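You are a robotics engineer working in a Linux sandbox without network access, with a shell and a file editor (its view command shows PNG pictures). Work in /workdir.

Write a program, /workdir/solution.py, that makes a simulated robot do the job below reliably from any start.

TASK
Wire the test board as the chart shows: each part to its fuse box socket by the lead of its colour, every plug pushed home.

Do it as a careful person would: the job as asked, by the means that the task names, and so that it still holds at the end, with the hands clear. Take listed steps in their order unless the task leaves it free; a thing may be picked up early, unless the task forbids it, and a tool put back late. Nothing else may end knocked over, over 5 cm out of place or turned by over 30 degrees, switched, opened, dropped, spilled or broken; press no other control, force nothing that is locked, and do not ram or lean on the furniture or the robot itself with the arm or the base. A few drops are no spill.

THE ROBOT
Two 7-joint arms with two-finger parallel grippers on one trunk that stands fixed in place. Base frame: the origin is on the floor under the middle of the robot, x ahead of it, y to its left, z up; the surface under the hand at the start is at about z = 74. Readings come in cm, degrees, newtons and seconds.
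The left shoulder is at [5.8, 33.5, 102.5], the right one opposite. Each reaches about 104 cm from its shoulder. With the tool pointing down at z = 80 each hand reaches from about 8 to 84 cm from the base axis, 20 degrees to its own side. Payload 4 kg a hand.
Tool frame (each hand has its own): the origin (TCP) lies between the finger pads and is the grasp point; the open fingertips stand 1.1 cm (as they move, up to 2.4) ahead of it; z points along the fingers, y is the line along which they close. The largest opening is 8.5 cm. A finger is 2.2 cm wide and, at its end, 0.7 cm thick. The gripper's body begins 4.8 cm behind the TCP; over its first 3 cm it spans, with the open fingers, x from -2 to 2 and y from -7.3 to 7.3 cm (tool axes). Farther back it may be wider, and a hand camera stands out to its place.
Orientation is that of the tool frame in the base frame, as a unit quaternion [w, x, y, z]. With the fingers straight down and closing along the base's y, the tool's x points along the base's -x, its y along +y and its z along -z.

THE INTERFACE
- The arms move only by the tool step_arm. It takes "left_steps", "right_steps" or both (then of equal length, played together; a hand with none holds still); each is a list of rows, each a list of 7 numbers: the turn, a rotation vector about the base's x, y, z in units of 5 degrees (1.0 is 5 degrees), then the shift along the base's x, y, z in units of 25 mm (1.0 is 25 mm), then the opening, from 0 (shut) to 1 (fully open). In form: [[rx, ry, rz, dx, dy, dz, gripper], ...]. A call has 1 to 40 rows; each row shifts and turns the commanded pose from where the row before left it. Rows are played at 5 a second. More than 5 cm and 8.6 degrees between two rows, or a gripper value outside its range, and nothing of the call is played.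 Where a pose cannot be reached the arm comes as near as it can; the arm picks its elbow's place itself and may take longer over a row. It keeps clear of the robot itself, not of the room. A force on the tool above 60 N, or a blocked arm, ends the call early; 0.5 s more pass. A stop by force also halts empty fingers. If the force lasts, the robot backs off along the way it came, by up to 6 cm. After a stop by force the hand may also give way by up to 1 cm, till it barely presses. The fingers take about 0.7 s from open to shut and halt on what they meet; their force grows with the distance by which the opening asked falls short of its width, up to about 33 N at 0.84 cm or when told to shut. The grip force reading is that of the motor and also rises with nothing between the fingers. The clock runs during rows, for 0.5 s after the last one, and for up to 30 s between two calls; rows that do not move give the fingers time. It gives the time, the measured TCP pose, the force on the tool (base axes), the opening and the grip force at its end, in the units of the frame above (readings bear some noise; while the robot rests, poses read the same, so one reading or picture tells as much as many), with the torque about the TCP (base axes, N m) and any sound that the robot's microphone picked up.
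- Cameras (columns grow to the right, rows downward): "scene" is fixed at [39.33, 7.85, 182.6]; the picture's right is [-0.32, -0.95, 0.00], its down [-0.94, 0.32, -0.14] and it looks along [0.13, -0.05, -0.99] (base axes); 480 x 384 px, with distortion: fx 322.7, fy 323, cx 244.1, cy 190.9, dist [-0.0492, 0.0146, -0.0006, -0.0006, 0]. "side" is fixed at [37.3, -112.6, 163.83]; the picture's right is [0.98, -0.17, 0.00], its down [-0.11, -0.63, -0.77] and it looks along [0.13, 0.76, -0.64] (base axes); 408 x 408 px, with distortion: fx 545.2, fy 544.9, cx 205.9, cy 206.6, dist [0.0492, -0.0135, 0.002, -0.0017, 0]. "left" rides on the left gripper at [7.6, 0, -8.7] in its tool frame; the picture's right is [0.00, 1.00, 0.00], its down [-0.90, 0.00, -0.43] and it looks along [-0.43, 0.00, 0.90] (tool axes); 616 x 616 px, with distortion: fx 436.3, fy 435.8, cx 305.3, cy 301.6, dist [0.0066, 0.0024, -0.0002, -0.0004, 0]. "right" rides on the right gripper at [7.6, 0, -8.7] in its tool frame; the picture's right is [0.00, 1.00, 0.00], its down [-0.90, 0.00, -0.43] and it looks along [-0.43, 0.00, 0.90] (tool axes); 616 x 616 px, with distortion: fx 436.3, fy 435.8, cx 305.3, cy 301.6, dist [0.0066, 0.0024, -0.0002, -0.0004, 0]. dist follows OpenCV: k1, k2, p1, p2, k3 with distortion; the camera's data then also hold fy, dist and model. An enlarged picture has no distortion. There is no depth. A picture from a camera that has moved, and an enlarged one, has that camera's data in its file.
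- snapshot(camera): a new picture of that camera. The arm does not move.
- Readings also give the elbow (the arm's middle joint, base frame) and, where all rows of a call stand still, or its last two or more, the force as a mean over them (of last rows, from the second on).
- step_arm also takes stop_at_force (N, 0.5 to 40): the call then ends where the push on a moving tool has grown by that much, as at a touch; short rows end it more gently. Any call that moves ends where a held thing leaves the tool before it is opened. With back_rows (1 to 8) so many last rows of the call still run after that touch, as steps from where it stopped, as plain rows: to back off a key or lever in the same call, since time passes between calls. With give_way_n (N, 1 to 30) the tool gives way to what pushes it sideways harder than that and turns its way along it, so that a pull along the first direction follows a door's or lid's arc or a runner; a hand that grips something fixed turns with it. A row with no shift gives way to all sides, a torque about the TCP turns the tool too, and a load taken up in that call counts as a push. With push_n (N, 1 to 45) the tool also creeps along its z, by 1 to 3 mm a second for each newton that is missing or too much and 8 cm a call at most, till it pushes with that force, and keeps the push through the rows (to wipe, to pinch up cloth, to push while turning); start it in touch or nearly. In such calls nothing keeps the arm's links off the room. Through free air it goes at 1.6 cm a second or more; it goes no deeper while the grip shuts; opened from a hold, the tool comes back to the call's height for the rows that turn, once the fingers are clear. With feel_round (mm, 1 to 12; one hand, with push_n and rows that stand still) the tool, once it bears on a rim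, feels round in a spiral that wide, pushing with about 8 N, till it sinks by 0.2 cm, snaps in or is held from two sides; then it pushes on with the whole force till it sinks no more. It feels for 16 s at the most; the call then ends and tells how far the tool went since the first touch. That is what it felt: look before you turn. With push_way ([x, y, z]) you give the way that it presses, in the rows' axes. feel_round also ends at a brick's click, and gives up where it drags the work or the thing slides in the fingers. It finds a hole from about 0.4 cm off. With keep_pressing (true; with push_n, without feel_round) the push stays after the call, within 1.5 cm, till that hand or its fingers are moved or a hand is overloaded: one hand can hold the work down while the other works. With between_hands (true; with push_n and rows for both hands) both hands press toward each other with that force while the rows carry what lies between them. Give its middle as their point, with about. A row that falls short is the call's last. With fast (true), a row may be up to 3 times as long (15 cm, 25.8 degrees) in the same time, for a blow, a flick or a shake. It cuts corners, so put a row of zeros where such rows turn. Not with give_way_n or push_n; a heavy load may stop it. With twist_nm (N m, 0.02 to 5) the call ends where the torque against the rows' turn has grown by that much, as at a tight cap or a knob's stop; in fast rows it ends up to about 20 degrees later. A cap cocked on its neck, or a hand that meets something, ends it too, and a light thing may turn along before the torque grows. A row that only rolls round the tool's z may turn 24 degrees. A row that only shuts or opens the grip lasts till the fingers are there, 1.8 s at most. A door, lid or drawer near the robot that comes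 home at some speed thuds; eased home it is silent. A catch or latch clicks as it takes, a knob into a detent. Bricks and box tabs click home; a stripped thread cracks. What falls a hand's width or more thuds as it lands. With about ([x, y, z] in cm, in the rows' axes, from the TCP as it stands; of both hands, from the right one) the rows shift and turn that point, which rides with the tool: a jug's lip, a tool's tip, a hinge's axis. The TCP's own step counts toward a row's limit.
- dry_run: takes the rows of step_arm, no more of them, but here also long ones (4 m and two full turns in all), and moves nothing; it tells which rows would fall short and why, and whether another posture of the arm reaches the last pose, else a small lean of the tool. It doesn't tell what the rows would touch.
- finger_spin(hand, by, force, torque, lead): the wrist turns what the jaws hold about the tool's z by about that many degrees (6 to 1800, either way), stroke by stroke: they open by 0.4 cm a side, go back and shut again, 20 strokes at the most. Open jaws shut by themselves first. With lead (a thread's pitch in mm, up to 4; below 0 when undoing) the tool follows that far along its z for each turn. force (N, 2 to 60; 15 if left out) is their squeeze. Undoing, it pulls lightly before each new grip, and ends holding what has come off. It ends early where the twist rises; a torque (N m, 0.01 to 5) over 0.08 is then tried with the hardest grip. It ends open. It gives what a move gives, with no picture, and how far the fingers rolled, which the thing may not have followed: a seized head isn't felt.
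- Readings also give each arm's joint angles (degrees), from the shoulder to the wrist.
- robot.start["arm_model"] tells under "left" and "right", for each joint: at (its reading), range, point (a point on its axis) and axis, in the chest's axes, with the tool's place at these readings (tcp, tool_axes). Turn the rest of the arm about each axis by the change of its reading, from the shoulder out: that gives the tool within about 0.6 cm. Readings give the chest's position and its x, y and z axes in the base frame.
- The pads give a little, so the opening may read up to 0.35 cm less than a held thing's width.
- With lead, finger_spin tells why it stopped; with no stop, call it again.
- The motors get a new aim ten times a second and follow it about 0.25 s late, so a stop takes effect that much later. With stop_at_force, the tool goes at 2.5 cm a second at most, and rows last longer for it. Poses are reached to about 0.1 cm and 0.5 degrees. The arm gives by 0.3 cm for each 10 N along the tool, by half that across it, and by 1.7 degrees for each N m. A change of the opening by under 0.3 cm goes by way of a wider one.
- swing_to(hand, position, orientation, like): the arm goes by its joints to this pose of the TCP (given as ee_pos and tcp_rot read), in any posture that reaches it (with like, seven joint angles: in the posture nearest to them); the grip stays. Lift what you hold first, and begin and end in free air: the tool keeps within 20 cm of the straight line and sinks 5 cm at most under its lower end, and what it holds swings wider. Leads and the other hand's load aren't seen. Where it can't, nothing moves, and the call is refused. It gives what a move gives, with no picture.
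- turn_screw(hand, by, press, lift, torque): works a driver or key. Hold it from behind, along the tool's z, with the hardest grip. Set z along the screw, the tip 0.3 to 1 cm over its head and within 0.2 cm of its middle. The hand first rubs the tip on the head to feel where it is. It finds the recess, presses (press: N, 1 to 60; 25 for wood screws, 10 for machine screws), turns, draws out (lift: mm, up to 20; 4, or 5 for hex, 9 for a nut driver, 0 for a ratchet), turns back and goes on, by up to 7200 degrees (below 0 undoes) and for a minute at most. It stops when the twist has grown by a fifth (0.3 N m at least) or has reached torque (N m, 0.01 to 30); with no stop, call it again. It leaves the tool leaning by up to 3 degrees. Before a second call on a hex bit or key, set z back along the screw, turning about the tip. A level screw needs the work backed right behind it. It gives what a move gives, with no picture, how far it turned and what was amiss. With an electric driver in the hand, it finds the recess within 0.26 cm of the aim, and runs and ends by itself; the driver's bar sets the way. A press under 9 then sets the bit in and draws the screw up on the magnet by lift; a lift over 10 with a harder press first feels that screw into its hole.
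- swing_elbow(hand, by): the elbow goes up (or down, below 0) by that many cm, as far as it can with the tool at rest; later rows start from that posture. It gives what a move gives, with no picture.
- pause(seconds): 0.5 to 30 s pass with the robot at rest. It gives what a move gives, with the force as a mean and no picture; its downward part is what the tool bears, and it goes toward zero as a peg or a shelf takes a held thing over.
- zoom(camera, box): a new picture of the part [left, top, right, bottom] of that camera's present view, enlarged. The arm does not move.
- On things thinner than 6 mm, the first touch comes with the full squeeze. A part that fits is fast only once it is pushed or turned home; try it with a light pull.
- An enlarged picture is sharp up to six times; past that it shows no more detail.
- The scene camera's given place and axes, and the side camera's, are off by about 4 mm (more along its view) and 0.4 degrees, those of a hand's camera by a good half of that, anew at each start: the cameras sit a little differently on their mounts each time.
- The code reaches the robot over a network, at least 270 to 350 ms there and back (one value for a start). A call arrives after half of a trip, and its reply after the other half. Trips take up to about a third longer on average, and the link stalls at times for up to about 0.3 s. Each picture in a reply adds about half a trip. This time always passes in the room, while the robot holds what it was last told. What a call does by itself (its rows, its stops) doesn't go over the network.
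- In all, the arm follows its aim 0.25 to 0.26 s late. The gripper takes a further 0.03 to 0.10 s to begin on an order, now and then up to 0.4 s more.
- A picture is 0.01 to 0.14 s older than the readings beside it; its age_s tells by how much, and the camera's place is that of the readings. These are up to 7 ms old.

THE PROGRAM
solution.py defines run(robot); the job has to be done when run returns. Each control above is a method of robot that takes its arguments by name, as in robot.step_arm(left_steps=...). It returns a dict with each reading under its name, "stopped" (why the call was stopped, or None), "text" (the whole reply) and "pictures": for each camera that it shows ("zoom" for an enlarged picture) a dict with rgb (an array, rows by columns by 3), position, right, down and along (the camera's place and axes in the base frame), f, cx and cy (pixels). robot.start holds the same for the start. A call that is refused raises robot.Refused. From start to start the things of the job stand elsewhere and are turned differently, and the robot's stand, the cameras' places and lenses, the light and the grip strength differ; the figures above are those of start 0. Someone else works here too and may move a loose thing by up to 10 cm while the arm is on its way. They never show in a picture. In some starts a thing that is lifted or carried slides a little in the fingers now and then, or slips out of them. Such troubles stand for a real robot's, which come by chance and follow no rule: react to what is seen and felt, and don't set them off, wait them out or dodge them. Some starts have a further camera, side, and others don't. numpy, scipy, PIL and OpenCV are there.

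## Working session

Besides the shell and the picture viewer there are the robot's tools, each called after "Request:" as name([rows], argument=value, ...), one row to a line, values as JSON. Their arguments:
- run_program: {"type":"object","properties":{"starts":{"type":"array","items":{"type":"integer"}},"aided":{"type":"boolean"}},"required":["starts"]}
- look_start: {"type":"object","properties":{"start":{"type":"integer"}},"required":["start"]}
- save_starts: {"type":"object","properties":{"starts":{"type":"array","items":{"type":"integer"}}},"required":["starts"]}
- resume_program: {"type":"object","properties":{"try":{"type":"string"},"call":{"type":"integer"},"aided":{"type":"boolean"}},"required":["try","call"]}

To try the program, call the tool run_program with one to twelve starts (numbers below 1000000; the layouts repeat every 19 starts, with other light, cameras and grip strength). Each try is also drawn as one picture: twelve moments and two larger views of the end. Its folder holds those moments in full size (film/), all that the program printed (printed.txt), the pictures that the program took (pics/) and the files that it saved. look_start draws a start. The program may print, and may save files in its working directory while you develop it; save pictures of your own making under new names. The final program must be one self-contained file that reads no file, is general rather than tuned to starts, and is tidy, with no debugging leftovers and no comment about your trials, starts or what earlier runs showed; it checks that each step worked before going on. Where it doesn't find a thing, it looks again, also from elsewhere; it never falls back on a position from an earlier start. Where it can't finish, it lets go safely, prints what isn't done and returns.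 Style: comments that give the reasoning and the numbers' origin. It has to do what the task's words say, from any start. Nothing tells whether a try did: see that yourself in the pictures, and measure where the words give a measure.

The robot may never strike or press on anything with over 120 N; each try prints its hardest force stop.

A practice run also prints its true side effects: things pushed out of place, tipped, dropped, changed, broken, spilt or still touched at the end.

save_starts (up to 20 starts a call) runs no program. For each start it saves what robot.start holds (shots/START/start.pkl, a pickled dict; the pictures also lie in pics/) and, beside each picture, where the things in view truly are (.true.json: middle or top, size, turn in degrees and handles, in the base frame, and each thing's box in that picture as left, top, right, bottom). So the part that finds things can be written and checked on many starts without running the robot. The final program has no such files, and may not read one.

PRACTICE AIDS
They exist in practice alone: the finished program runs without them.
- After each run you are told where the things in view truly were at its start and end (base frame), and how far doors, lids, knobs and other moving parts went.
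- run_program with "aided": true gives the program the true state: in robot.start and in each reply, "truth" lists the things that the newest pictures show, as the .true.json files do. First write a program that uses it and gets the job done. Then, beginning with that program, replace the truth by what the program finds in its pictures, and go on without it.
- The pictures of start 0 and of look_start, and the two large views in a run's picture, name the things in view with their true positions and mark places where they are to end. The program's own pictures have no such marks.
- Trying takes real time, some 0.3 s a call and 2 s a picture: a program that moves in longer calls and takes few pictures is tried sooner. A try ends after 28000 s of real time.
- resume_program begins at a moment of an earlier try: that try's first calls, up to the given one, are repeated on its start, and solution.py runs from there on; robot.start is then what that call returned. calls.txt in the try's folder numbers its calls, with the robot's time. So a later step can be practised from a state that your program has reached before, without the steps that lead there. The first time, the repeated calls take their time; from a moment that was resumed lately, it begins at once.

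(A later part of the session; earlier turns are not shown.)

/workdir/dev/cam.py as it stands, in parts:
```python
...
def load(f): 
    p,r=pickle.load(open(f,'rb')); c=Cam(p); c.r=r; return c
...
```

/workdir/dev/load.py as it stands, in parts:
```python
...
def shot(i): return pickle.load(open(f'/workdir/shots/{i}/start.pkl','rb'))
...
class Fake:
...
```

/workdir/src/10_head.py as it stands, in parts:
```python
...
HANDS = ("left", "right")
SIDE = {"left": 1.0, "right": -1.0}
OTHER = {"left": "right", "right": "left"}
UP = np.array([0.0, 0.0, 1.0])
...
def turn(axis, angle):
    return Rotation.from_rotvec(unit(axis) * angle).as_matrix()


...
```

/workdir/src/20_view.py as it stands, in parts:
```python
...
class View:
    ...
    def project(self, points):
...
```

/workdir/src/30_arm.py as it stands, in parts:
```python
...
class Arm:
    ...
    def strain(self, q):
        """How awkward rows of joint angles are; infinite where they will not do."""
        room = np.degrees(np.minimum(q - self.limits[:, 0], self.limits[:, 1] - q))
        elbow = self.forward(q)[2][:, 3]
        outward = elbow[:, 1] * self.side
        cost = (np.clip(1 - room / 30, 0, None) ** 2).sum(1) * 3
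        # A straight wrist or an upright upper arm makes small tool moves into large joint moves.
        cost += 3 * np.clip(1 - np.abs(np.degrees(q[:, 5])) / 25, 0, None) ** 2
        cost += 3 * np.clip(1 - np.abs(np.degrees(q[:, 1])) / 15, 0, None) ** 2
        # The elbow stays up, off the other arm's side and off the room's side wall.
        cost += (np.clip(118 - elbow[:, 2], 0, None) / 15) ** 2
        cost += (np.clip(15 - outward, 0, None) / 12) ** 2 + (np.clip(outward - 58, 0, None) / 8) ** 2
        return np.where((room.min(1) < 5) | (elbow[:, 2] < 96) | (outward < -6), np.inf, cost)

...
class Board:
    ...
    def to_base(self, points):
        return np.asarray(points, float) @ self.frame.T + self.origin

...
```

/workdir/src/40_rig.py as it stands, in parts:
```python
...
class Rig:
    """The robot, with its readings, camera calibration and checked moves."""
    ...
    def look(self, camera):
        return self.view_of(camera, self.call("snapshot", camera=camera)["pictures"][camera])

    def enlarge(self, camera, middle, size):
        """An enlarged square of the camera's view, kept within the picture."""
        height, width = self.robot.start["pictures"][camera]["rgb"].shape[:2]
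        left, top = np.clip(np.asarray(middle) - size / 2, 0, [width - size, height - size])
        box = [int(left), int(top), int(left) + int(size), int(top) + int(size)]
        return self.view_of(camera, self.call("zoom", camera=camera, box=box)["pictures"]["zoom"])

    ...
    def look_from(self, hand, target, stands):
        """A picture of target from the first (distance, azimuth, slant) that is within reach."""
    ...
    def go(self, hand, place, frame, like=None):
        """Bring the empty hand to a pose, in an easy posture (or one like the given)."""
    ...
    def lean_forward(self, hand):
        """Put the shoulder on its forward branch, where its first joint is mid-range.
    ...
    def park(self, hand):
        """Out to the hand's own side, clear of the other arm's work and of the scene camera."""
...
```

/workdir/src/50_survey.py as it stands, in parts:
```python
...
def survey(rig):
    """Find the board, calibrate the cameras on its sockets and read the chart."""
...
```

```bash
cd /workdir && cat src/40_rig.py src/50_survey.py dev/trace.py dev/e5.py dev/load.py dev/build.sh dev/kin.py
```

```text
# ---------------------------------------------------------------- moving

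class Rig:
    """The robot, with its readings, camera calibration and checked moves."""

    def __init__(self, robot):
        self.robot, self.state = robot, robot.start
        self.arms = {h: Arm(robot.start, h) for h in HANDS}
        self.aim = {h: self.pose(h) for h in HANDS}     # rows start from the commanded pose
        self.grip = {h: 1.0 for h in HANDS}
        self.fix, self.gains = {}, {}
        self.mounts = {}
        for hand in HANDS:
            view, (place, frame) = View(robot.start["pictures"][hand]), self.pose(hand)
            self.mounts[hand] = (view.place - place) @ frame, view.axes @ frame
        self.board = None
        self.heard = []

    def call(self, name, **arguments):
        reply = getattr(self.robot, name)(**arguments)
        self.state = {**self.state, **reply}
        if reply.get("heard"):
            self.heard.append(str(reply["heard"]))
        return reply

    def pose(self, hand):
        w, x, y, z = self.state[hand + "_tcp_rot"]
        return np.array(self.state[hand + "_ee_pos"], float), Rotation.from_quat([x, y, z, w]).as_matrix()

    def joints(self, hand):
        return np.radians(self.state[hand + "_joint angles"])

    def opening(self, hand):
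        return float(self.state[hand + "_grip_width"])

    def force(self, hand):
        """The force on the tool, as a mean over a short rest."""
        return np.array(self.call("pause", seconds=0.5)[hand + "_mean force"], float)

    # -- pictures

    def view_of(self, camera, picture):
        view = View(picture, self.fix.get(camera, np.zeros(6)), self.gains.get(camera, np.ones(3)))
        if camera in HANDS:
            place, frame = self.pose(camera)
            fingers, rest = gripper_solids(min(self.opening(camera), FULL_OPEN))
            view.hide([solid @ frame.T + place for solid in fingers + rest[:5]])
        return view

    def look(self, camera):
        return self.view_of(camera, self.call("snapshot", camera=camera)["pictures"][camera])

    def enlarge(self, camera, middle, size):
        """An enlarged square of the camera's view, kept within the picture."""
        height, width = self.robot.start["pictures"][camera]["rgb"].shape[:2]
        left, top = np.clip(np.asarray(middle) - size / 2, 0, [width - size, height - size])
        box = [int(left), int(top), int(left) + int(size), int(top) + int(size)]
        return self.view_of(camera, self.call("zoom", camera=camera, box=box)["pictures"]["zoom"])

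    def camera_pose(self, hand, target, distance, azimuth, slant):
        """The tool pose from which the hand's camera looks at target, toward the azimuth
        and slanted from the vertical (both in degrees)."""
        azimuth, slant = np.radians([azimuth, slant])
        right = np.cross(UP, heading(azimuth))
        # Aiming 10 degrees past the target keeps it in the half that the fingers leave free.
        sight, along = (heading(azimuth) * np.sin(a) - UP * np.cos(a) for a in (slant, slant + 0.175))
        place, mount = self.mounts[hand]
        frame = np.array([right, np.cross(along, right), along]).T @ mount
        return target - distance * sight - frame @ place, frame

    def look_from(self, hand, target, stands):
        """A picture of target from the first (distance, azimuth, slant) that is within reach."""
        for stand in stands:
            try:
                self.go(hand, *self.camera_pose(hand, target, *stand))
                return self.look(hand)
            except Failed:
                continue
        raise Failed(f"the {hand} hand reaches no place to look from")

    # -- short, straight moves

    def step(self, hand, place=None, frame=None, opening=None, pace=3.0, rest=0, **options):
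        """Move the aim in a straight line, pace cm a row; returns why it stopped, or None."""
        old_place, old_frame = self.aim[hand]
        place = old_place if place is None else np.asarray(place, float)
        frame = old_frame if frame is None else frame
        if opening is not None:
            self.grip[hand] = float(np.clip(opening / FULL_OPEN, 0, 1))
        twist = np.degrees(Rotation.from_matrix(frame @ old_frame.T).as_rotvec())
        count = int(np.clip(np.ceil(max(np.linalg.norm(place - old_place) / pace,
                                        np.linalg.norm(twist) / 6)), 1, 40 - rest))
        row = np.r_[twist / 5, (place - old_place) / 2.5] / count     # the rows' units
        rows = [row.tolist() + [self.grip[hand]]] * count + [[0.0] * 6 + [self.grip[hand]]] * rest
        try:
            reply = self.call("step_arm", **{hand + "_steps": rows}, **options)
        except self.robot.Refused as refusal:
            raise Failed(f"a move was refused: {refusal}") from None
        stopped = reply["stopped"] or next((str(v) for k, v in reply.items() if "out of reach" in k), None)
        self.aim[hand] = self.pose(hand) if stopped else (place, frame)
        return stopped

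    def shift(self, hand, by, **options):
        return self.step(hand, self.aim[hand][0] + np.asarray(by, float), **options)

    # -- long moves, planned in joint angles

    def room_along(self, hand, q):
        """How far the arm keeps from everything else at rows of joint angles."""
        arm, other = self.arms[hand], OTHER[hand]
        tcp, tool, _, _ = arm.forward(q)
        fingers, rest = gripper_solids(min(self.opening(hand), FULL_OPEN))
        corners = np.vstack(fingers + rest) @ tool.transpose(0, 2, 1) + tcp[:, None]
        spheres = arm_spheres(arm, q)
        if self.board is None:      # until the board is found, keep over its tallest part
            room = np.minimum(corners[..., 2].min(1), spheres[..., 2].min(1) - 5) - TABLE_Z - PARTS[4]
        else:
            room = np.minimum(self.board.clearance(corners).min(1),
                              self.board.clearance(spheres).min(1) - 7)
        theirs = arm_spheres(self.arms[other], self.joints(other)[None])[0]
        theirs = np.vstack([theirs, self.pose(other)[0]])
        mine = np.concatenate([spheres, tcp[:, None]], 1)
        apart = np.linalg.norm(mine[:, :, None] - theirs, axis=3).min((1, 2))
        # The trunk's shelf reaches to x = 19 below the shoulders.
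        trunk = np.maximum(corners[..., 0] - 21, corners[..., 2] - 104).min(1)
        return np.min([room, apart - 17, trunk], axis=0)

    def route(self, hand, goal, through=None, start=None):
        """Joint angles along a clear way to the goal, or None.

        The joints move evenly, and are then bent so that the TCP passes through
        the given points or, lacking these, over an arch just high enough.
        """
        arm = self.arms[hand]
        start = self.joints(hand) if start is None else start
        share = np.linspace(0, 1, 33)
        even = start + share[:, None] * (goal - start)
        ends = arm.forward(even[[0, -1]])[0]
        if through is None:
            line = ends[0] + share[:, None] * (ends[1] - ends[0])
            tracks = [None] + [line + UP * rise * np.sin(np.pi * share)[:, None] ** 0.6
                               for rise in (0, 7, 14, 22)]
        else:
            knots = np.vstack([ends[0], *through, ends[1]])
            gone = np.r_[0, np.cumsum(np.linalg.norm(np.diff(knots, axis=0), axis=1) + 0.01)]
            tracks = [np.stack([np.interp(share * gone[-1], gone, v) for v in knots.T], 1)]
        # Near its ends a way need keep no more room than the ends themselves have.
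        at_ends = self.room_along(hand, even[[0, -1]])
        wanted = np.minimum(3.0, np.minimum(at_ends[0] - 0.5 + 25 * share,
                                            at_ends[1] - 0.5 + 25 * (1 - share)))
        for track in tracks:
            q = even if track is None else arm.settle(even, track)
            tcp = arm.forward(q)[0]
            if track is not None and np.linalg.norm(tcp - track, axis=1).max() > 1:
                continue
            within = ((q > arm.limits[:, 0] + 0.03) & (q < arm.limits[:, 1] - 0.03))[1:].all()
            if within and np.abs(tcp[:, 1]).max() < 68 and (self.room_along(hand, q) >= wanted).all():
                return q
        return None

    def swing(self, hand, q, pose=None):
        place, frame = pose or (v[0] for v in self.arms[hand].forward(q[None])[:2])
        x, y, z, w = Rotation.from_matrix(frame).as_quat()
        try:
            reply = self.call("swing_to", hand=hand, position=place.tolist(),
                              orientation=[w, x, y, z], like=np.degrees(q).tolist())
        except self.robot.Refused as refusal:
            raise Failed(f"a swing was refused: {refusal}") from None
        self.aim[hand] = self.pose(hand) if reply["stopped"] else (place, frame)
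        if reply["stopped"]:
            raise Failed(f"a swing was stopped: {reply['stopped']}")

    def follow(self, hand, way, pose, slack=2.0):
        """Swing along a route in the fewest legs that keep the TCP within slack of it."""
        arm = self.arms[hand]
        tcp = arm.forward(way)[0]
        here = 0
        while here < len(way) - 1:
            for there in range(len(way) - 1, here, -1):
                share = np.linspace(0, 1, there - here + 1)[:, None]
                leg = arm.forward(way[here] + share * (way[there] - way[here]))[0]
                chord = tcp[here] + share * (tcp[there] - tcp[here])
                # swing_to itself allows 20 cm off the chord and 5 cm under its lower end.
                if (np.linalg.norm(leg - tcp[here:there + 1], axis=1).max() < slack
                        and np.linalg.norm(leg - chord, axis=1).max() < 16
                        and leg[:, 2].min() > chord[:, 2].min() - 3.5):
                    break
            self.swing(hand, way[there], pose if there == len(way) - 1 else None)
            here = there

    def go(self, hand, place, frame, like=None):
        """Bring the empty hand to a pose, in an easy posture (or one like the given)."""
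        options, cost = self.arms[hand].postures(place, frame)
        if like is None:
            cost = cost + 0.5 * np.linalg.norm(options - self.joints(hand), axis=1)
        else:
            cost = np.linalg.norm(options - like, axis=1)
        refusals = 0
        for goal in options[np.argsort(cost)[:12 if like is None else 2]]:
            if self.room_along(hand, goal[None])[0] < 0.5:
                continue
            way = self.route(hand, goal)
            if way is not None:
                try:
                    return self.follow(hand, way, (place, frame))
                except Failed:
                    refusals += 1
                    if refusals == 3:
                        raise
        raise Failed(f"no clear way for the {hand} hand")

    def lean_forward(self, hand):
        """Put the shoulder on its forward branch, where its first joint is mid-range.

        With the upper arm upright, joints 1 and 3 can trade half a turn
        without moving the hand.
        """
        q = self.joints(hand)
        if q[1] > 0:
            return
        total = (q[0] - q[2] + np.pi) % (2 * np.pi) - np.pi     # these two joints turn oppositely
        behind = np.r_[q[0], -0.05, q[2], np.radians(75), q[4:]]
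        ahead = np.r_[total / 2, 0.05, -total / 2, behind[3:]]
        for goal in (behind, ahead):
            way = self.joints(hand) + np.linspace(0, 1, 33)[:, None] * (goal - self.joints(hand))
            self.follow(hand, way, None)

    def park(self, hand):
        """Out to the hand's own side, clear of the other arm's work and of the scene camera."""
        place = np.array([36.0, 50.0 * SIDE[hand], 104.0])
        if np.linalg.norm(self.pose(hand)[0] - place) > 3:
            # Turned a little, so that the last joint is well inside its range.
            self.go(hand, place, turn(UP, np.radians(50) * SIDE[hand]) @ np.diag([-1.0, 1.0, -1.0]))


# ---------------------------------------------------------------- the board and the chart

def find_board(views):
    """The board's rough place: five pale blocks and a dark bar, each unlike all around it."""
    cell = 0.4
    xs, ys = np.arange(15, 105, cell), np.arange(-75, 75, cell)

    def contrast(image, seen, box, sign):
        depth, width = int((box[1] - box[0]) / cell), int((box[3] - box[2]) / cell)
        inside = cv2.blur(image, (width - 1, depth - 1))
        ends, sides = cv2.blur(image, (width, 2)), cv2.blur(image, (2, depth))
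        around = [np.roll(ends, s * (depth // 2 + 3), 0) for s in (1, -1)]
        around += [np.roll(sides, s * (width // 2 + 3), 1) for s in (1, -1)]
        weakest = np.sort([sign * (inside - a) for a in around], axis=0)[:2].mean(0)
        return np.clip(weakest, 0, 0.25) * 4 * seen

    def at(score, box):
        return np.roll(score, [-round((box[0] + box[1]) / 2 / cell),
                               -round((box[2] + box[3]) / 2 / cell)], (0, 1))

    best = (0.0, None)
    for yaw in np.radians([0, 3, -3, 6, -6, 9, -9, 12, -12, 15, -15]):
        points = grid(xs, ys, TABLE_Z + TERMINAL_TOP) @ turn(UP, yaw).T
        maps = [(np.log(v.sample(v.grey(), points) + 10), v.sees(points)) for v in views]
        block = np.max([contrast(*m, BLOCKS[0], 1) for m in maps], axis=0)
        bar = np.max([contrast(*m, FUSE_BOX, -1) for m in maps], axis=0)
        score = cv2.GaussianBlur(sum(at(block, b) for b in BLOCKS) + 2 * at(bar, FUSE_BOX), (0, 0), 1.5) / 7
        if score.max() > best[0]:
            x, y, _ = points[np.unravel_index(score.argmax(), score.shape)]
            best = (score.max(), Board(x, y, TABLE_Z, yaw))
    if best[0] < 0.35:
        raise Failed("the board is not in view")
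    return best[1]


def find_sockets(view, board, reach):
    """Pixels of the sockets that a view shows, each within reach of where it is expected."""
    cell = 0.03
    span = np.arange(-18, 19) * cell
    radius = np.hypot(*np.meshgrid(span, span))
    ring = np.exp(-((radius - SOCKET_RADIUS) / 0.06) ** 2).astype(np.float32)   # bright, on black
    dot = np.clip((radius - SOCKET_RADIUS) / 0.1, -0.5, 0.5).astype(np.float32)  # dark, on cream
    steps = int(reach / cell)
    patch = grid(*[np.arange(-steps - 18, steps + 19) * cell] * 2, 0.0)
    grey, scores = view.grey(), {}
    for k, socket in enumerate(board.sockets):
        if view.sees(socket + patch[::10, ::10]).all():
            scores[k] = cv2.matchTemplate(view.sample(grey, socket + patch),
                                          ring if k in FUSES else dot, cv2.TM_CCOEFF_NORMED)
    if not scores:
        return {}
    # All sockets of a view are off by about the same, which tells them from letters and glints.
    near = np.ones((21, 21), np.uint8)
    together = cv2.GaussianBlur(sum(cv2.dilate(s, near) for s in scores.values()), (0, 0), 5)
    common = np.zeros(together.shape, np.uint8)
    common[np.unravel_index(together.argmax(), together.shape)] = 1
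    found = {}
    for k, score in scores.items():
        score = score * cv2.dilate(common, near, iterations=2)
        if score.max() > 0.55:
            weights = np.clip(score - 0.9 * score.max(), 0, None)
            offset = (patch[18:-18, 18:-18] * weights[..., None]).sum((0, 1)) / weights.sum()
            found[k] = view.project(board.sockets[k] + offset)
    return found


def adjust(board, sightings):
    """Fit the board's place and both hand cameras' mounting errors to sightings of sockets.

    sightings are (hand, picture, {socket: pixel}). Returns the board, the
    cameras' corrections and the typical miss in pixels.
    """
    spread = np.tile([0.004] * 3 + [0.25] * 3, 2)   # the task's figures for a hand camera

    def misses(v):
        sockets, fixes = Board(*v[:4]).sockets, dict(zip(HANDS, v[4:].reshape(2, 6)))
        return np.concatenate([(View(picture, fixes[hand]).project(sockets[list(found)])
                                - list(found.values())).ravel()
                               for hand, picture, found in sightings if found])

    # A socket's middle is found to about 0.4 px.
    fit = least_squares(lambda v: np.r_[misses(v) / 0.4, v[4:] / spread],
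                        np.r_[board.origin, board.yaw, np.zeros(12)], loss="soft_l1",
                        x_scale=np.r_[1, 1, 1, 0.02, spread])
    return Board(*fit.x[:4]), dict(zip(HANDS, fit.x[4:].reshape(2, 6))), np.median(np.abs(misses(fit.x)))


def grey_gains(view, board):
    """Channel gains that make the table in front of the board grey for this camera."""
    points = board.to_base(grid(np.arange(-23, -5.0), np.arange(-55, 55.0), 0.0))
    colour = np.median(view.sample(view.rgb, points)[view.sees(points)], axis=0)
    return colour.mean() / colour


def glyph(patch, dark):
    """Lettering cut to its bounds and scaled to one size, so that two can be correlated."""
    paper = np.percentile(patch, 80 if dark else 20)
    ink = np.clip((patch - paper) / (np.percentile(patch, 1 if dark else 99) - paper + 1e-3), 0, 1)
    count, labels, stats, _ = cv2.connectedComponentsWithStats((ink > 0.5).astype(np.uint8))
    # Letters are tall and clear of the patch's rim; edges, holes and specks are not.
    inner = [i for i in range(1, count) if min(stats[i, :2]) > 0
             and (stats[i, :2] + stats[i, 2:4] < patch.shape[::-1]).all()]
    if not inner:
        return None
    rows, columns = np.nonzero(np.isin(labels, [i for i in inner if stats[i, 3] > 0.7 * stats[inner, 3].max()]))
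    cut = ink[rows.min():rows.max() + 1, columns.min():columns.max() + 1].astype(np.float32)
    cut = cv2.GaussianBlur(cv2.resize(cut, (128 if dark else 20, 24), interpolation=cv2.INTER_AREA), (0, 0), 1.3)
    return unit((cut - cut.mean()).ravel())


def read_labels(views, board):
    """The lettering beside each socket, from every view that shows it whole."""
    labels = {k: [] for k in range(10)}
    for view in views:
        for k, (x, y, z) in enumerate(SOCKETS):
            far, near, half = (-0.7, -3.65, 1.6) if k in FUSES else (-0.6, -3.2, 4.0)
            points = board.to_base(grid(np.arange(x + far, x + near, -0.03), np.arange(y + half, y - half, -0.03), z))
            if view.sees(points).all():
                shape = glyph(view.sample(view.grey(), points), dark=k in TERMINALS)
                if shape is not None:
                    labels[k].append(shape)
    return labels


def read_chart(view, board):
    """The chart's rows as (colour, the number's lettering, the part's lettering)."""
    # Seen on an upright plane behind the board, the rows are level and read left to right.
    left, high = np.meshgrid(np.arange(40, -40, -0.1), np.arange(36, -14, -0.1))
    plane = board.to_base(np.stack([np.full_like(left, 34.0), left, high], -1))
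    grey, bars = view.sample(view.grey(), plane), []
    for colour, sureness in view.colours().items():
        count, labels = cv2.connectedComponents((view.sample(sureness, plane) > 0.5).astype(np.uint8))
        for i in range(1, count):
            blob = np.argwhere(labels == i)[:, ::-1].astype(np.float32)
            length = np.ptp(blob[:, 0])
            if length > 80 and 4 < len(blob) / length < length / 7:     # over 8 cm long, and thin
                line = np.polyfit(blob[:, 0], blob[:, 1], 1)
                ends = np.percentile(blob[:, 0], [0.5, 99.5])
                bars.append((colour, np.c_[ends, np.polyval(line, ends)]))
    if sorted(colour for colour, _ in bars) != sorted(HUES):
        raise Failed("the chart's five colour bars are not all in view")
    bars.sort(key=lambda bar: bar[1][:, 1].mean())
    # In the chart's own coordinates a bar runs from 0 to 1 and the rows are 1 apart.
    ideal = np.float32([[end, row] for row in range(5) for end in (0, 1)])
    warp, _ = cv2.findHomography(ideal, np.vstack([ends for _, ends in bars]).astype(np.float32))

    def patch(start, stop, row, half):
        uv = np.stack(np.meshgrid(np.arange(start, stop, 0.003), row + np.arange(-half, half, 0.012)), -1)
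        uv = cv2.perspectiveTransform(uv.astype(np.float32), warp)
        return cv2.remap(grey, uv[..., 0], uv[..., 1], cv2.INTER_LINEAR)

    rows = [(colour, glyph(patch(-0.23, -0.05, row, 0.42), dark=False),
             glyph(patch(1.015, 1.95, row, 0.48), dark=True)) for row, (colour, _) in enumerate(bars)]
    if any(shape is None for row in rows for shape in row[1:]):
        raise Failed("the chart's lettering is not all in view")
    return rows


def match_chart(rows, labels):
    """For each colour its fuse socket and its terminal: those lettered like its row."""
    sockets = []
    for column, group in ((1, FUSES), (2, TERMINALS)):
        likeness = np.array([[max([row[column] @ shape for shape in labels[k]], default=0.0)
                              for k in group] for row in rows])
        chosen = linear_sum_assignment(-likeness)[1]
        if (likeness.argmax(1) != chosen).any() or likeness[range(5), chosen].min() < 0.5:
            raise Failed("the chart's lettering does not match the board's")
        sockets.append([group[i] for i in chosen])
    return {row[0]: pair for row, pair in zip(rows, zip(*sockets))}


def survey(rig):
    """Find the board, calibrate the cameras on its sockets and read the chart."""
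    views = [rig.view_of(camera, picture) for camera, picture in rig.robot.start["pictures"].items()]
    for hand in HANDS:
        rig.lean_forward(hand)
        rig.park(hand)
    scene = rig.look("scene")
    try:
        rig.board = find_board([scene] + views)
    except Failed:
        for hand in HANDS:
            views.append(rig.look_from(hand, np.array([60.0, 12 * SIDE[hand], TABLE_Z]),
                                       [(45, 0, 25), (42, -20 * SIDE[hand], 35)]))
            rig.park(hand)
        rig.board = find_board(views)
    rig.gains["scene"] = grey_gains(scene, rig.board)

    # Turning and tilting a hand between pictures tells its camera's offset from the board's.
    sightings = []
    for hand in HANDS:
        s = SIDE[hand]
        for y, stands in ((10, [(32, 0, 12), (30, 0, 25)]),
                          (6, [(24, -65 * s, 48), (24, -45 * s, 48)]),
                          (14, [(27, 35 * s, 5), (27, 25 * s, 15), (27, 10 * s, 20)]),
                          (4, [(22, 0, 50), (22, -15 * s, 50)])):
            try:
                view = rig.look_from(hand, rig.board.to_base([4, y * s, TERMINAL_TOP]), stands)
            except Failed:
                continue
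            sightings.append((hand, view))
            if hand not in rig.gains:
                rig.gains[hand] = grey_gains(view, rig.board)
        rig.park(hand)
    for reach in (1.5, 0.4):
        found = []
        for hand, view in sightings:
            corrected = View(view.picture, rig.fix.get(hand, np.zeros(6)))
            corrected.hidden = view.hidden
            found.append((hand, corrected, find_sockets(corrected, rig.board, reach)))
        if min(sum(len(f) for h, _, f in found if h == hand) for hand in HANDS) < 10:
            raise Failed("too few sockets were seen")
        rig.board, rig.fix, miss = adjust(rig.board, [(h, v.picture, f) for h, v, f in found])
    print(f"board at {rig.board.origin.round(2)}, turned {np.degrees(rig.board.yaw):.1f} degrees; "
          f"sockets fit to {miss:.2f} px")
    if miss > 1.5:
        raise Failed("the sockets do not fit the board")
    labels = read_labels([view for _, view, _ in found], rig.board)

    for hand, distance, azimuth, slant in (("right", 48, 8, 52), ("left", 48, -8, 52),
                                           ("right", 54, 15, 45), ("left", 42, -15, 45)):
        try:
            view = rig.look_from(hand, rig.board.to_base([32, 0, 11]),
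                                 [(distance, azimuth, slant), (distance, 2 * azimuth, slant + 6)])
            return match_chart(read_chart(view, rig.board), labels)
        except Failed as trouble:
            print(f"looking at the chart again: {trouble}")
            rig.park(hand)
    raise Failed("the chart could not be read")


# dev only: log of calls
_call=Rig.call
def _logged(self,name,**kw):
    t0=self.state['t']
    try: r=_call(self,name,**kw)
    except Exception as e:
        print('      REFUSED',name,e); raise
    self.ncall=getattr(self,'ncall',0)+1
    h=kw.get('hand') or next((k[:-6] for k in kw if k.endswith('_steps')),None)
    s=''
    if h: s=f"{h[0].upper()} {r[h+'_ee_pos']} J {np.round(r[h+'_joint angles']).astype(int).tolist()} w {r[h+'_grip_width']} F {r.get(h+'_mean force',r[h+'_ft_force'])}"
    if name=='swing_to': s+=' dJ %.0f'%np.abs(np.array(kw['like'])-r[h+'_joint angles']).max()
    print(f"      #{self.ncall} t={r['t']} {name[:5]} {kw.get('camera','')} {s} {(r['stopped'] or '')[:60]} {r.get('heard','')} {' '.join(k for k in r if 'reach' in k)}")
    return r
Rig.call=_logged
def run(robot):
    rig=Rig(robot)
    print(survey(rig)); print(rig.fix, rig.gains)
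import glob,pickle,json,time
for _f in sorted(glob.glob('/workdir/src/*.py')): exec(compile(open(_f).read(),_f,'exec'))
np.set_printoptions(precision=2, suppress=True, linewidth=160)
def shot(i): return pickle.load(open(f'/workdir/shots/{i}/start.pkl','rb'))
def pic(path):
    d=json.load(open(path[:-4]+'.json')); d['rgb']=cv2.imread(path)[...,::-1].copy(); return d
class Fake:
    class Refused(Exception): pass
    def __init__(s,start): s.start=start; s.st=dict(start); s.arms={h:Arm(start,h) for h in HANDS}; s.n=0
    def swing_to(s,hand,position,orientation,like):
        s.n+=1; s.st.update({hand+'_ee_pos':position,hand+'_tcp_rot':orientation,hand+'_joint angles':like,'stopped':None}); print('   swing',hand,np.array(position),np.round(like)); return dict(s.st)
#!/bin/bash
# usage: build.sh [extra dev files...]
cd /workdir; cat src/*.py "$@" > solution.py; python3 -m py_compile solution.py
def skew(a): return np.array([[0,-a[2],a[1]],[a[2],0,-a[0]],[-a[1],a[0],0.]])
def logR(R):
    return cv2.Rodrigues(R)[0].ravel()
class Arm:
    def __init__(s,start,h):
        m=start['arm_model'][h]; c=np.array(start['chest position']); A=np.array(start['chest axes'])
        s.q0=np.radians(m['at']); s.lim=np.radians(m['range']); s.pt=np.array(m['point'])@A+c
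        s.ax=np.array([unit(a) for a in np.array(m['axis'])@A]); s.tcp=np.array(m['tcp'])@A+c; s.R0=(np.array(m['tool_axes'])@A).T
        s.K=[skew(a) for a in s.ax]; s.K2=[k@k for k in s.K]
    def fk(s,q):
        R=np.eye(3); t=np.zeros(3); P=np.empty((7,3)); A=np.empty((7,3)); d=q-s.q0; sn=np.sin(d); cs=1-np.cos(d)
        for i in range(7):
            P[i]=R@s.pt[i]+t; A[i]=R@s.ax[i]
            R=R@(np.eye(3)+sn[i]*s.K[i]+cs[i]*s.K2[i]); t=P[i]-R@s.pt[i]
        return R@s.tcp+t,R@s.R0,P,A
    def ik(s,p,R,q,iters=60,margin=np.radians(4),center=0.1):
        q=q.copy(); lo=s.lim[:,0]+margin; hi=s.lim[:,1]-margin; mid=(lo+hi)/2; half=(hi-lo)/2
        for it in range(iters):
            pp,RR,P,A=s.fk(q); e=np.r_[(p-pp)/30,logR(R@RR.T)]
            J=np.vstack([np.cross(A,pp-P).T/30,A.T]); n=np.linalg.norm(e)
            if n>0.4: e*=0.4/n
            Ji=J.T@np.linalg.inv(J@J.T+1e-3*np.eye(6)); u=(q-mid)/half
            dn=(np.eye(7)-Ji@J)@(-center*u**5/half*3)
            if n<1e-3 and np.abs(dn).max()<2e-3: break
            q=np.clip(q+Ji@e+dn,lo,hi)
        return q,n<5e-3
    def solutions(s,p,R,n=24,seed=0):
        g=np.random.default_rng(seed); out=[]
        for i in range(n):
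            q,ok=s.ik(p,R,g.uniform(s.lim[:,0],s.lim[:,1])*0.8,100)
            if ok and not any(np.abs(q-o).max()<0.3 for o in out): out.append(q)
        return out
def grasp_R(pin,theta,case):
    """tool frame for a plug whose pin points along pin (horizontal), leaning theta"""
    u=unit(pin); up=np.array([0,0,1.]); t=np.radians(theta)
    z=u*np.sin(t)-up*np.cos(t); x=(u*np.cos(t)+up*np.sin(t))*(1 if case==1 else -1)
    return np.c_[x,np.cross(z,x),z]
def insert_R(az,theta,case):
    """pin down; fingers point toward azimuth az"""
    a=np.array([np.cos(np.radians(az)),np.sin(np.radians(az)),0]); u=np.array([0,0,-1.]); up=-a; t=np.radians(theta)
    z=u*np.sin(t)-up*np.cos(t); x=(u*np.cos(t)+up*np.sin(t))*(1 if case==1 else -1)
    return np.c_[x,np.cross(z,x),z]
```

View /workdir/start0/pics/000_scene.png

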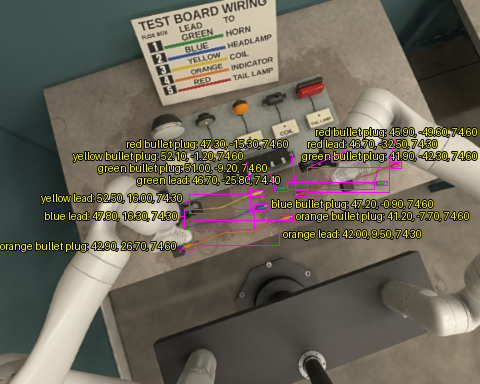

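```bash
cd /workdir && ls runs runs/006* && cat runs/006_start1/printed.txt | head -40; cat runs/006_start1/calls.txt | head -30; python3 -c "
import json
d=json.load(open('shots/0/pics/000_scene.true.json')) if __import__('os').path.exists('shots/0/pics/000_scene.true.json') else None
print(d)
"; ls shots/0 shots/0/pics
```

```text
runs:
002_start0
003_start0
004_start0
005_start0
006_start0
006_start1
006_start11
006_start17

runs/006_start0:
calls.txt
film
film.png
pics
printed.txt
solution.py

runs/006_start1:
calls.txt
film
film.png
pics
printed.txt
solution.py

runs/006_start11:
calls.txt
film
film.png
pics
printed.txt
solution.py

runs/006_start17:
calls.txt
film
film.png
pics
printed.txt
solution.py
      #1 t=2.7 swing  L [40.77, 19.46, 128.75] J [130, -2, 75, 75, 42, 101, 132] w 8.53 F [1.5, 0.6, -0.3] dJ 4   
      #2 t=8.4 swing  L [40.71, 19.74, 127.62] J [148, -2, 94, 77, 43, 101, 132] w 8.53 F [-0.3, -0.4, 0.9] dJ 121   
      #3 t=15.2 swing  L [69.73, 34.22, 139.4] J [80, 21, 101, 93, 104, -11, 69] w 8.53 F [-0.1, -0.4, 0.2] dJ 1   
      #4 t=20.0 swing  L [36.0, 50.02, 104.0] J [35, 35, 104, 103, 146, -88, 24] w 8.53 F [-0.2, 0.2, -0.3] dJ 2   
      #5 t=25.2 swing  R [35.93, -50.0, 104.0] J [-82, 14, -64, 100, 13, 74, 145] w 8.52 F [-0.3, -0.4, -0.5] dJ 2   
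Traceback (most recent call last):
  File "solution.py", line 820, in run
    print(survey(rig)); print(rig.fix, rig.gains)
          ~~~~~~^^^^^
  File "solution.py", line 749, in survey
    scene = rig.look("scene")
  File "solution.py", line 387, in look
    return self.view_of(camera, self.call("snapshot", camera=camera)["pictures"][camera])
                                ~~~~~~~~~^^^^^^^^^^^^^^^^^^^^^^^^^^^
  File "solution.py", line 815, in _logged
    print(f"      #{self.ncall} t={r['t']} {name[:5]} {kw.get('camera','')} {s} {(r['stopped'] or '')[:60]} {r.get('heard','')} {' '.join(k for k in r if 'reach' in k)}")
                                   ~^^^^^
KeyError: 't'
1 2.7 s swing_to
2 8.4 s swing_to
3 15.2 s swing_to
4 20.0 s swing_to
5 25.2 s swing_to
6 25.5 s snapshot
{'time_s': 0.0, 'things': [{'name': 'blue lead', 'centre': [47.8, 16.3, 74.3], 'corners': [[47.3, 1.2, 74.6], [47.3, 1.2, 74.6], [48.5, 31.4, 74.6], [48.5, 31.4, 74.6]], 'top_z': 74.6, 'box': [184, 209, 254, 229]}, {'name': 'blue bullet plug', 'centre': [48.5, 33.4, 74.6], 'size': [1.3, 1.3, 4.6], 'yaw': 177.0, 'tilt': 90, 'foot_top_z': [73.9, 75.4]}, {'name': 'blue bullet plug', 'centre': [47.2, -0.9, 74.6], 'size': [1.3, 1.3, 4.6], 'yaw': -2.0, 'tilt': 90, 'foot_top_z': [73.9, 75.4], 'box': [254, 204, 267, 210]}, {'name': 'green lead', 'centre': [46.7, -25.8, 74.4], 'corners': [[42.4, -40.3, 74.6], [42.4, -40.3, 74.6], [50.4, -11.2, 74.6], [50.4, -11.2, 74.6]], 'top_z': 74.6, 'box': [287, 182, 374, 189]}, {'name': 'green bullet plug', 'centre': [51.0, -9.2, 74.6], 'size': [1.3, 1.3, 4.6], 'yaw': -15.0, 'tilt': 90, 'foot_top_z': [73.9, 75.4], 'box': [274, 187, 287, 191]}, {'name': 'green bullet plug', 'centre': [41.9, -42.3, 74.6], 'size': [1.3, 1.3, 4.6], 'yaw': 164.0, 'tilt': 90, 'foot_top_z':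 [73.9, 75.4], 'box': [374, 181, 387, 185]}, {'name': 'orange lead', 'centre': [42.0, 9.5, 74.3], 'corners': [[41.3, -5.6, 74.6], [41.3, -5.6, 74.6], [42.8, 24.6, 74.6], [42.8, 24.6, 74.6]], 'top_z': 74.6, 'box': [193, 220, 279, 245]}, {'name': 'orange bullet plug', 'centre': [42.9, 26.7, 74.6], 'size': [1.3, 1.3, 4.6], 'yaw': 176.0, 'tilt': 90, 'foot_top_z': [73.9, 75.4], 'box': [183, 243, 193, 249]}, {'name': 'orange bullet plug', 'centre': [41.2, -7.7, 74.6], 'size': [1.3, 1.3, 4.6], 'yaw': -2.0, 'tilt': 90, 'foot_top_z': [73.9, 75.4], 'box': [279, 215, 292, 220]}, {'name': 'yellow lead', 'centre': [52.5, 16.0, 74.3], 'corners': [[52.2, 0.9, 74.6], [52.2, 0.9, 74.6], [52.9, 31.1, 74.6], [52.9, 31.1, 74.6]], 'top_z': 74.6, 'box': [189, 194, 250, 213]}, {'name': 'yellow bullet plug', 'centre': [52.9, 33.2, 74.6], 'size': [1.3, 1.3, 4.6], 'yaw': 178.0, 'tilt': 90, 'foot_top_z': [73.9, 75.4]}, {'name': 'yellow bullet plug', 'centre': [52.1, -1.2, 74.6], 'size': [1.3, 1.3, 4.6], 'yaw': -1.0, 'tilt': 90, 'foot_top_z': [73.9, 75.4], 'box': [250, 190, 263, 196]}, {'name': 'red lead', 'centre': [46.7, -32.5, 74.3], 'corners': [[46.0, -47.5, 74.6], [46.0, -47.5, 74.6], [47.2, -17.4, 74.6], [47.2, -17.4, 74.6]], 'top_z': 74.6, 'box': [307, 167, 389, 192]}, {'name': 'red bullet plug', 'centre': [47.3, -15.3, 74.6], 'size': [1.3, 1.3, 4.6], 'yaw': -2.0, 'tilt': 90, 'foot_top_z': [73.9, 75.4], 'box': [295, 190, 307, 196]}, {'name': 'red bullet plug', 'centre': [45.9, -49.6, 74.6], 'size': [1.3, 1.3, 4.6], 'yaw': 177.0, 'tilt': 90, 'foot_top_z': [73.9, 75.4], 'box': [389, 162, 401, 168]}]}
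shots/0:
pics
start.pkl

shots/0/pics:
000_left.json
000_left.png
000_left.true.json
000_right.json
000_right.png
000_right.true.json
000_scene.json
000_scene.png
000_scene.true.json
000_side.json
000_side.png
000_side.true.json
```

```bash
cd /workdir && cat > dev/trace.py <<'EOF'


# dev only: log of calls
import pickle as _pickle, time as _time, builtins as _b
_call=Rig.call
_log=open('trace.txt','a',buffering=1)
def print(*a,**k):
    _b.print(*a,**k); _b.print(*a,file=_log)
def note(*a):
    _b.print('   ',*a,file=_log)
np.set_printoptions(precision=2, suppress=True, linewidth=200)
def _logged(self,name,**kw):
    try: r=_call(self,name,**kw)
    except Exception as e:
        note('   REFUSED',name,e); raise
    self.ncall=getattr(self,'ncall',0)+1
    h=kw.get('hand') or next((k[:-6] for k in kw if k.endswith('_steps')),None)
    s=''
    if name=='pause': s=f"L {r.get('left_mean force')} R {r.get('right_mean force')}"
    if h: s=f"{h[0].upper()} {r[h+'_ee_pos']} J {np.round(r[h+'_joint angles']).astype(int).tolist()} w {r[h+'_grip_width']} F {r.get(h+'_mean force',r[h+'_ft_force'])}"
    if name=='swing_to': s+=' dJ %.0f'%np.abs(np.array(kw['like'])-r[h+'_joint angles']).max()
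    if name in('snapshot','zoom'):
        self.npic=getattr(self,'npic',0)+1
        if r.get('truth'): self.truth=r['truth']
        _pickle.dump(dict(cam=kw['camera'],state={k:v for k,v in self.state.items() if k not in('pictures','text','arm_model')},pic=list(r['pictures'].values())[0],truth=r.get('truth')),open(f'p{self.ncall:03d}.pkl','wb'))
    note(f"   #{self.ncall} t={self.state['t']} {name[:5]} {kw.get('camera','')} {s} {(r.get('stopped') or '')[:70]} {r.get('heard','')} {' '.join(k for k in r if 'reach' in k)}")
    return r
Rig.call=_logged
EOF
python3 - <<'EOF'
import re
p='/workdir/src/40_rig.py'; s=open(p).read()
a=s.index('    def lean_forward'); b=s.index('    def park')
s=s[:a]+s[b:]
s=s.replace('''    def go(self, hand, place, frame, like=None):
        """Bring the empty hand to a pose, in an easy posture (or one like the given)."""''','''    def go(self, hand, place, frame, like=None, thrift=0.5):
        """Bring the empty hand to a pose, in an easy posture (or one like the given).

        thrift is what a radian of joint travel counts against the posture's strain.
        """''')
s=s.replace("cost = cost + 0.5 * np.linalg.norm(options","cost = cost + thrift * np.linalg.norm(options")
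s=s.replace('''            self.go(hand, place, turn(UP, np.radians(50) * SIDE[hand]) @ np.diag([-1.0, 1.0, -1.0]))''','''            frame = turn(UP, np.radians(50) * SIDE[hand]) @ np.diag([-1.0, 1.0, -1.0])
            self.go(hand, place, frame, thrift=0.1)''')
open(p,'w').write(s)
p='/workdir/src/50_survey.py'; s=open(p).read()
s=s.replace("        rig.lean_forward(hand)\n","")
open(p,'w').write(s)
EOF
cat > /tmp/t1.py <<'EOF'
exec(open('/workdir/dev/load.py').read())
for i in range(19):
    st=shot(i); print(i, np.round(st['left_joint angles']), np.round(st['right_joint angles']), st['chest position'], st['left_ee_pos'])
    r=Rig(Fake(st))
    for h in HANDS:
        try: r.park(h)
        except Failed as e: print('FAIL',e)
EOF
python3 /tmp/t1.py
```

```text
0 [-26.  39. -72.  87.  37.  82. 133.] [-11.  32. -48.  82.  24.  76. 142.] [-0.01, -0.0, 102.49] [49.6, 22.25, 100.4]
   swing left [ 36.  50. 104.] [-89.  25. -83. 100.  25.  78. 131.]
   swing right [ 36. -50. 104.] [-83.  15. -66. 100.  14.  74. 144.]
1 [133. -42.  78.  85.  42. 102. 131.] [  7.  22. -32.  82.  12.  79. 140.] [0.01, 0.0, 102.47] [45.75, 29.27, 109.76]
   swing left [ 38.55  44.21 110.49] [-36.   3. -34.  97.  20.  80. 141.]
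   swing left [ 36.  50. 104.] [-83.  15. -66. 100.  14.  74. 144.]
   swing right [ 36. -50. 104.] [-83.  15. -66. 100.  14.  74. 144.]
2 [  8.  34. -32.  70.  17.  81. 142.] [  39.   37.   76.   91.  -36.   81. -140.] [-0.01, 0.01, 102.48] [53.21, 11.04, 101.78]
   swing left [ 36.  50. 104.] [-83.  15. -66. 100.  14.  74. 144.]
   swing right [ 36. -50. 104.] [  32.   42.  111.  103.  -39.   94. -148.]
3 [-57.  34. -93.  92.  34.  90. 144.] [ 19.  26. -22.  82.  10.  74. 138.] [0.01, -0.01, 102.49] [42.44, 33.95, 107.45]
   swing left [ 36.  50. 104.] [-89.  30. -89. 100.  30.  81. 125.]
   swing right [ 36. -50. 104.] [-83.  15. -66. 100.  14.  74. 144.]
4 [-42.  31. -75.  92.  30.  81. 144.] [ -7.  33. -44.  82.  23.  75. 141.] [-0.0, -0.01, 102.48] [45.93, 29.07, 103.08]
   swing left [ 36.  50. 104.] [-83.  15. -66. 100.  14.  74. 144.]
   swing right [ 36. -50. 104.] [-83.  15. -66. 100.  14.  74. 144.]
5 [-18.  22. -40.  88.  14.  76. 157.] [ 11.  19. -25.  80.   8.  83. 144.] [0.0, -0.01, 102.48] [47.82, 25.81, 103.1]
   swing left [ 36.  50. 104.] [-83.  15. -66. 100.  14.  74. 144.]
   swing right [ 36. -50. 104.] [-83.  15. -66. 100.  14.  74. 144.]
6 [-40.  31. -74.  92.  31.  80. 143.] [ 14.  22. -26.  74.   9.  86. 141.] [0.01, -0.0, 102.46] [46.27, 28.57, 102.64]
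   swing left [ 36.  50. 104.] [-83.  15. -66. 100.  14.  74. 144.]
   swing right [ 36. -50. 104.] [-83.  15. -66. 100.  14.  74. 144.]
7 [137. -45.  84.  90.  44.  94. 128.] [ -8.  18. -45.  84.  13.  84. 143.] [-0.0, 0.01, 102.48] [47.14, 27.09, 104.78]
   swing left [ 38.86  42.81 113.15] [-21.  -2. -24.  97.  23.  80. 139.]
   swing left [ 36.  50. 104.] [-83.  15. -66. 100.  14.  74. 144.]
   swing right [ 36. -50. 104.] [-83.  15. -66. 100.  14.  74. 144.]
8 [ -6.  28. -38.  79.  18.  78. 147.] [ -8.  18. -45.  81.  13.  86. 143.] [0.0, 0.0, 102.47] [51.15, 18.37, 102.59]
   swing left [ 36.  50. 104.] [-83.  15. -66. 100.  14.  74. 144.]
   swing right [ 36. -50. 104.] [-83.  15. -66. 100.  14.  74. 144.]
9 [ -8.  18. -24.  87.   8.  76. 163.] [ -4.  19. -42.  83.  13.  83. 142.] [0.0, 0.01, 102.5] [47.67, 26.1, 104.16]
   swing left [ 36.  50. 104.] [-83.  15. -66. 100.  14.  74. 144.]
   swing right [ 36. -50. 104.] [-83.  15. -66. 100.  14.  74. 144.]
10 [  2.  32. -32.  79.  17.  74. 145.] [-32.  33. -71.  87.  31.  82. 140.] [-0.01, 0.0, 102.49] [52.21, 15.06, 99.01]
   swing left [ 36.  50. 104.] [-83.  15. -66. 100.  14.  74. 144.]
   swing right [ 36. -50. 104.] [-83.  15. -66. 100.  14.  74. 144.]
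11 [  -3.   25.   40.   79.  -16.   81. -137.] [ 44.  18.  -1.  77.   0.  85. 135.] [0.02, -0.01, 102.49] [47.35, 55.35, 104.49]
   swing left [ 36.  50. 104.] [  32.   42.  111.  103.  -39.   94. -148.]
   swing right [ 36. -50. 104.] [-83.  15. -66. 100.  14.  74. 144.]
12 [ -1.  20. -38.  86.  12.  79. 142.] [-29.  33. -68.  85.  30.  83. 140.] [0.02, 0.01, 102.48] [43.63, 14.52, 105.53]
   swing left [ 36.  50. 104.] [-83.  15. -66. 100.  14.  74. 144.]
   swing right [ 36. -50. 104.] [-83.  15. -66. 100.  14.  74. 144.]
13 [  17.   28.   57.   78.  -23.   86. -142.] [ 39.  18.  -6.  87.   2.  75. 135.] [-0.02, -0.01, 102.49] [50.37, 47.05, 106.19]
   swing left [ 36.  50. 104.] [  32.   42.  111.  103.  -39.   94. -148.]
   swing right [ 36. -50. 104.] [-83.  15. -66. 100.  14.  74. 144.]
14 [-11.  24. -39.  78.  15.  83. 152.] [ -4.  31. -41.  77.  20.  79. 143.] [-0.02, -0.01, 102.48] [49.8, 21.71, 106.16]
   swing left [ 36.  50. 104.] [-83.  15. -66. 100.  14.  74. 144.]
   swing right [ 36. -50. 104.] [-83.  15. -66. 100.  14.  74. 144.]
15 [-37.  39. -65.  84.  35.  79. 150.] [ 14.  20. -24.  75.   8.  86. 143.] [-0.01, 0.01, 102.49] [52.9, 33.65, 99.08]
   swing left [ 36.  50. 104.] [-83.  15. -66. 100.  14.  74. 144.]
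   swing right [ 36. -50. 104.] [-83.  15. -66. 100.  14.  74. 144.]
16 [ 20.  23. -19.  72.   7.  86. 141.] [-31.  28. -66.  80.  26.  88. 146.] [-0.02, -0.01, 102.48] [45.31, 7.81, 108.6]
   swing left [ 36.  50. 104.] [-83.  15. -66. 100.  14.  74. 144.]
   swing right [ 36. -50. 104.] [-83.  15. -66. 100.  14.  74. 144.]
17 [ -4.  11. -30.  89.   6.  81. 154.] [ -8.  18. -44.  84.  13.  83. 143.] [-0.0, 0.02, 102.49] [41.49, 19.82, 108.08]
   swing left [ 36.  50. 104.] [-83.  15. -66. 100.  14.  74. 144.]
   swing right [ 36. -50. 104.] [-83.  15. -66. 100.  14.  74. 144.]
18 [ -4.  28. -35.  79.  16.  78. 149.] [-38.  39. -82.  91.  39.  84. 134.] [-0.03, 0.01, 102.48] [51.11, 18.4, 102.6]
   swing left [ 36.  50. 104.] [-83.  15. -66. 100.  14.  74. 144.]
   swing right [ 36. -50. 104.] [-89.  30. -89. 100.  30.  81. 125.]
```

```bash
cd /workdir && python3 - <<'EOF'
p='/workdir/src/30_arm.py'; s=open(p).read()
s=s.replace("(np.clip(15 - outward, 0, None) / 12) ** 2","(np.clip(30 - outward, 0, None) / 16) ** 2")
open(p,'w').write(s)
EOF
python3 /tmp/t1.py | grep -A2 -E '^(2|11|13) '
cat > dev/e5.py <<'EOF'
def run(robot):
    rig=Rig(robot)
    print(survey(rig)); print(rig.fix, rig.gains)
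    _pickle.dump((rig.board.origin,rig.board.yaw,rig.fix,rig.gains),open('cal.pkl','wb'))
    for hand in HANDS:
        rig.park(OTHER[hand])
        for y in (36,10):
            try: rig.look_from(hand, rig.board.to_base([-12,y*SIDE[hand],0]),[(38,0,5),(36,0,-5),(34,-30*SIDE[hand],10)])
            except Failed as e: print(e)
    rig.park('right')
    v=rig.look('scene')
    for y in (25,-25):
        rig.enlarge('scene',v.project(rig.board.to_base([-10,y,0])),190)
EOF
dev/build.sh dev/trace.py dev/e5.py
```

```text
2 [  8.  34. -32.  70.  17.  81. 142.] [  39.   37.   76.   91.  -36.   81. -140.] [-0.01, 0.01, 102.48] [53.21, 11.04, 101.78]
   swing left [ 36.  50. 104.] [-83.  15. -66. 100.  14.  74. 144.]
   swing right [ 68.36 -59.76  96.6 ] [ -41.   35.  -31.   96. -104.  -22.  -90.]
--
11 [  -3.   25.   40.   79.  -16.   81. -137.] [ 44.  18.  -1.  77.   0.  85. 135.] [0.02, -0.01, 102.49] [47.35, 55.35, 104.49]
   swing left [ 70.1   66.73 110.63] [-54.  31. -40.  91. -93. -17. -92.]
   swing left [ 36.  50. 104.] [ -89.   34.  -95.  100. -146.  -85.  -61.]
--
13 [  17.   28.   57.   78.  -23.   86. -142.] [ 39.  18.  -6.  87.   2.  75. 135.] [-0.02, -0.01, 102.49] [50.37, 47.05, 106.19]
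   swing left [ 72.42  63.28 107.91] [-46.  32. -33.  91. -96. -15. -94.]
   swing left [ 36.  50. 104.] [ -89.   34.  -95.  100. -146.  -85.  -61.]
```

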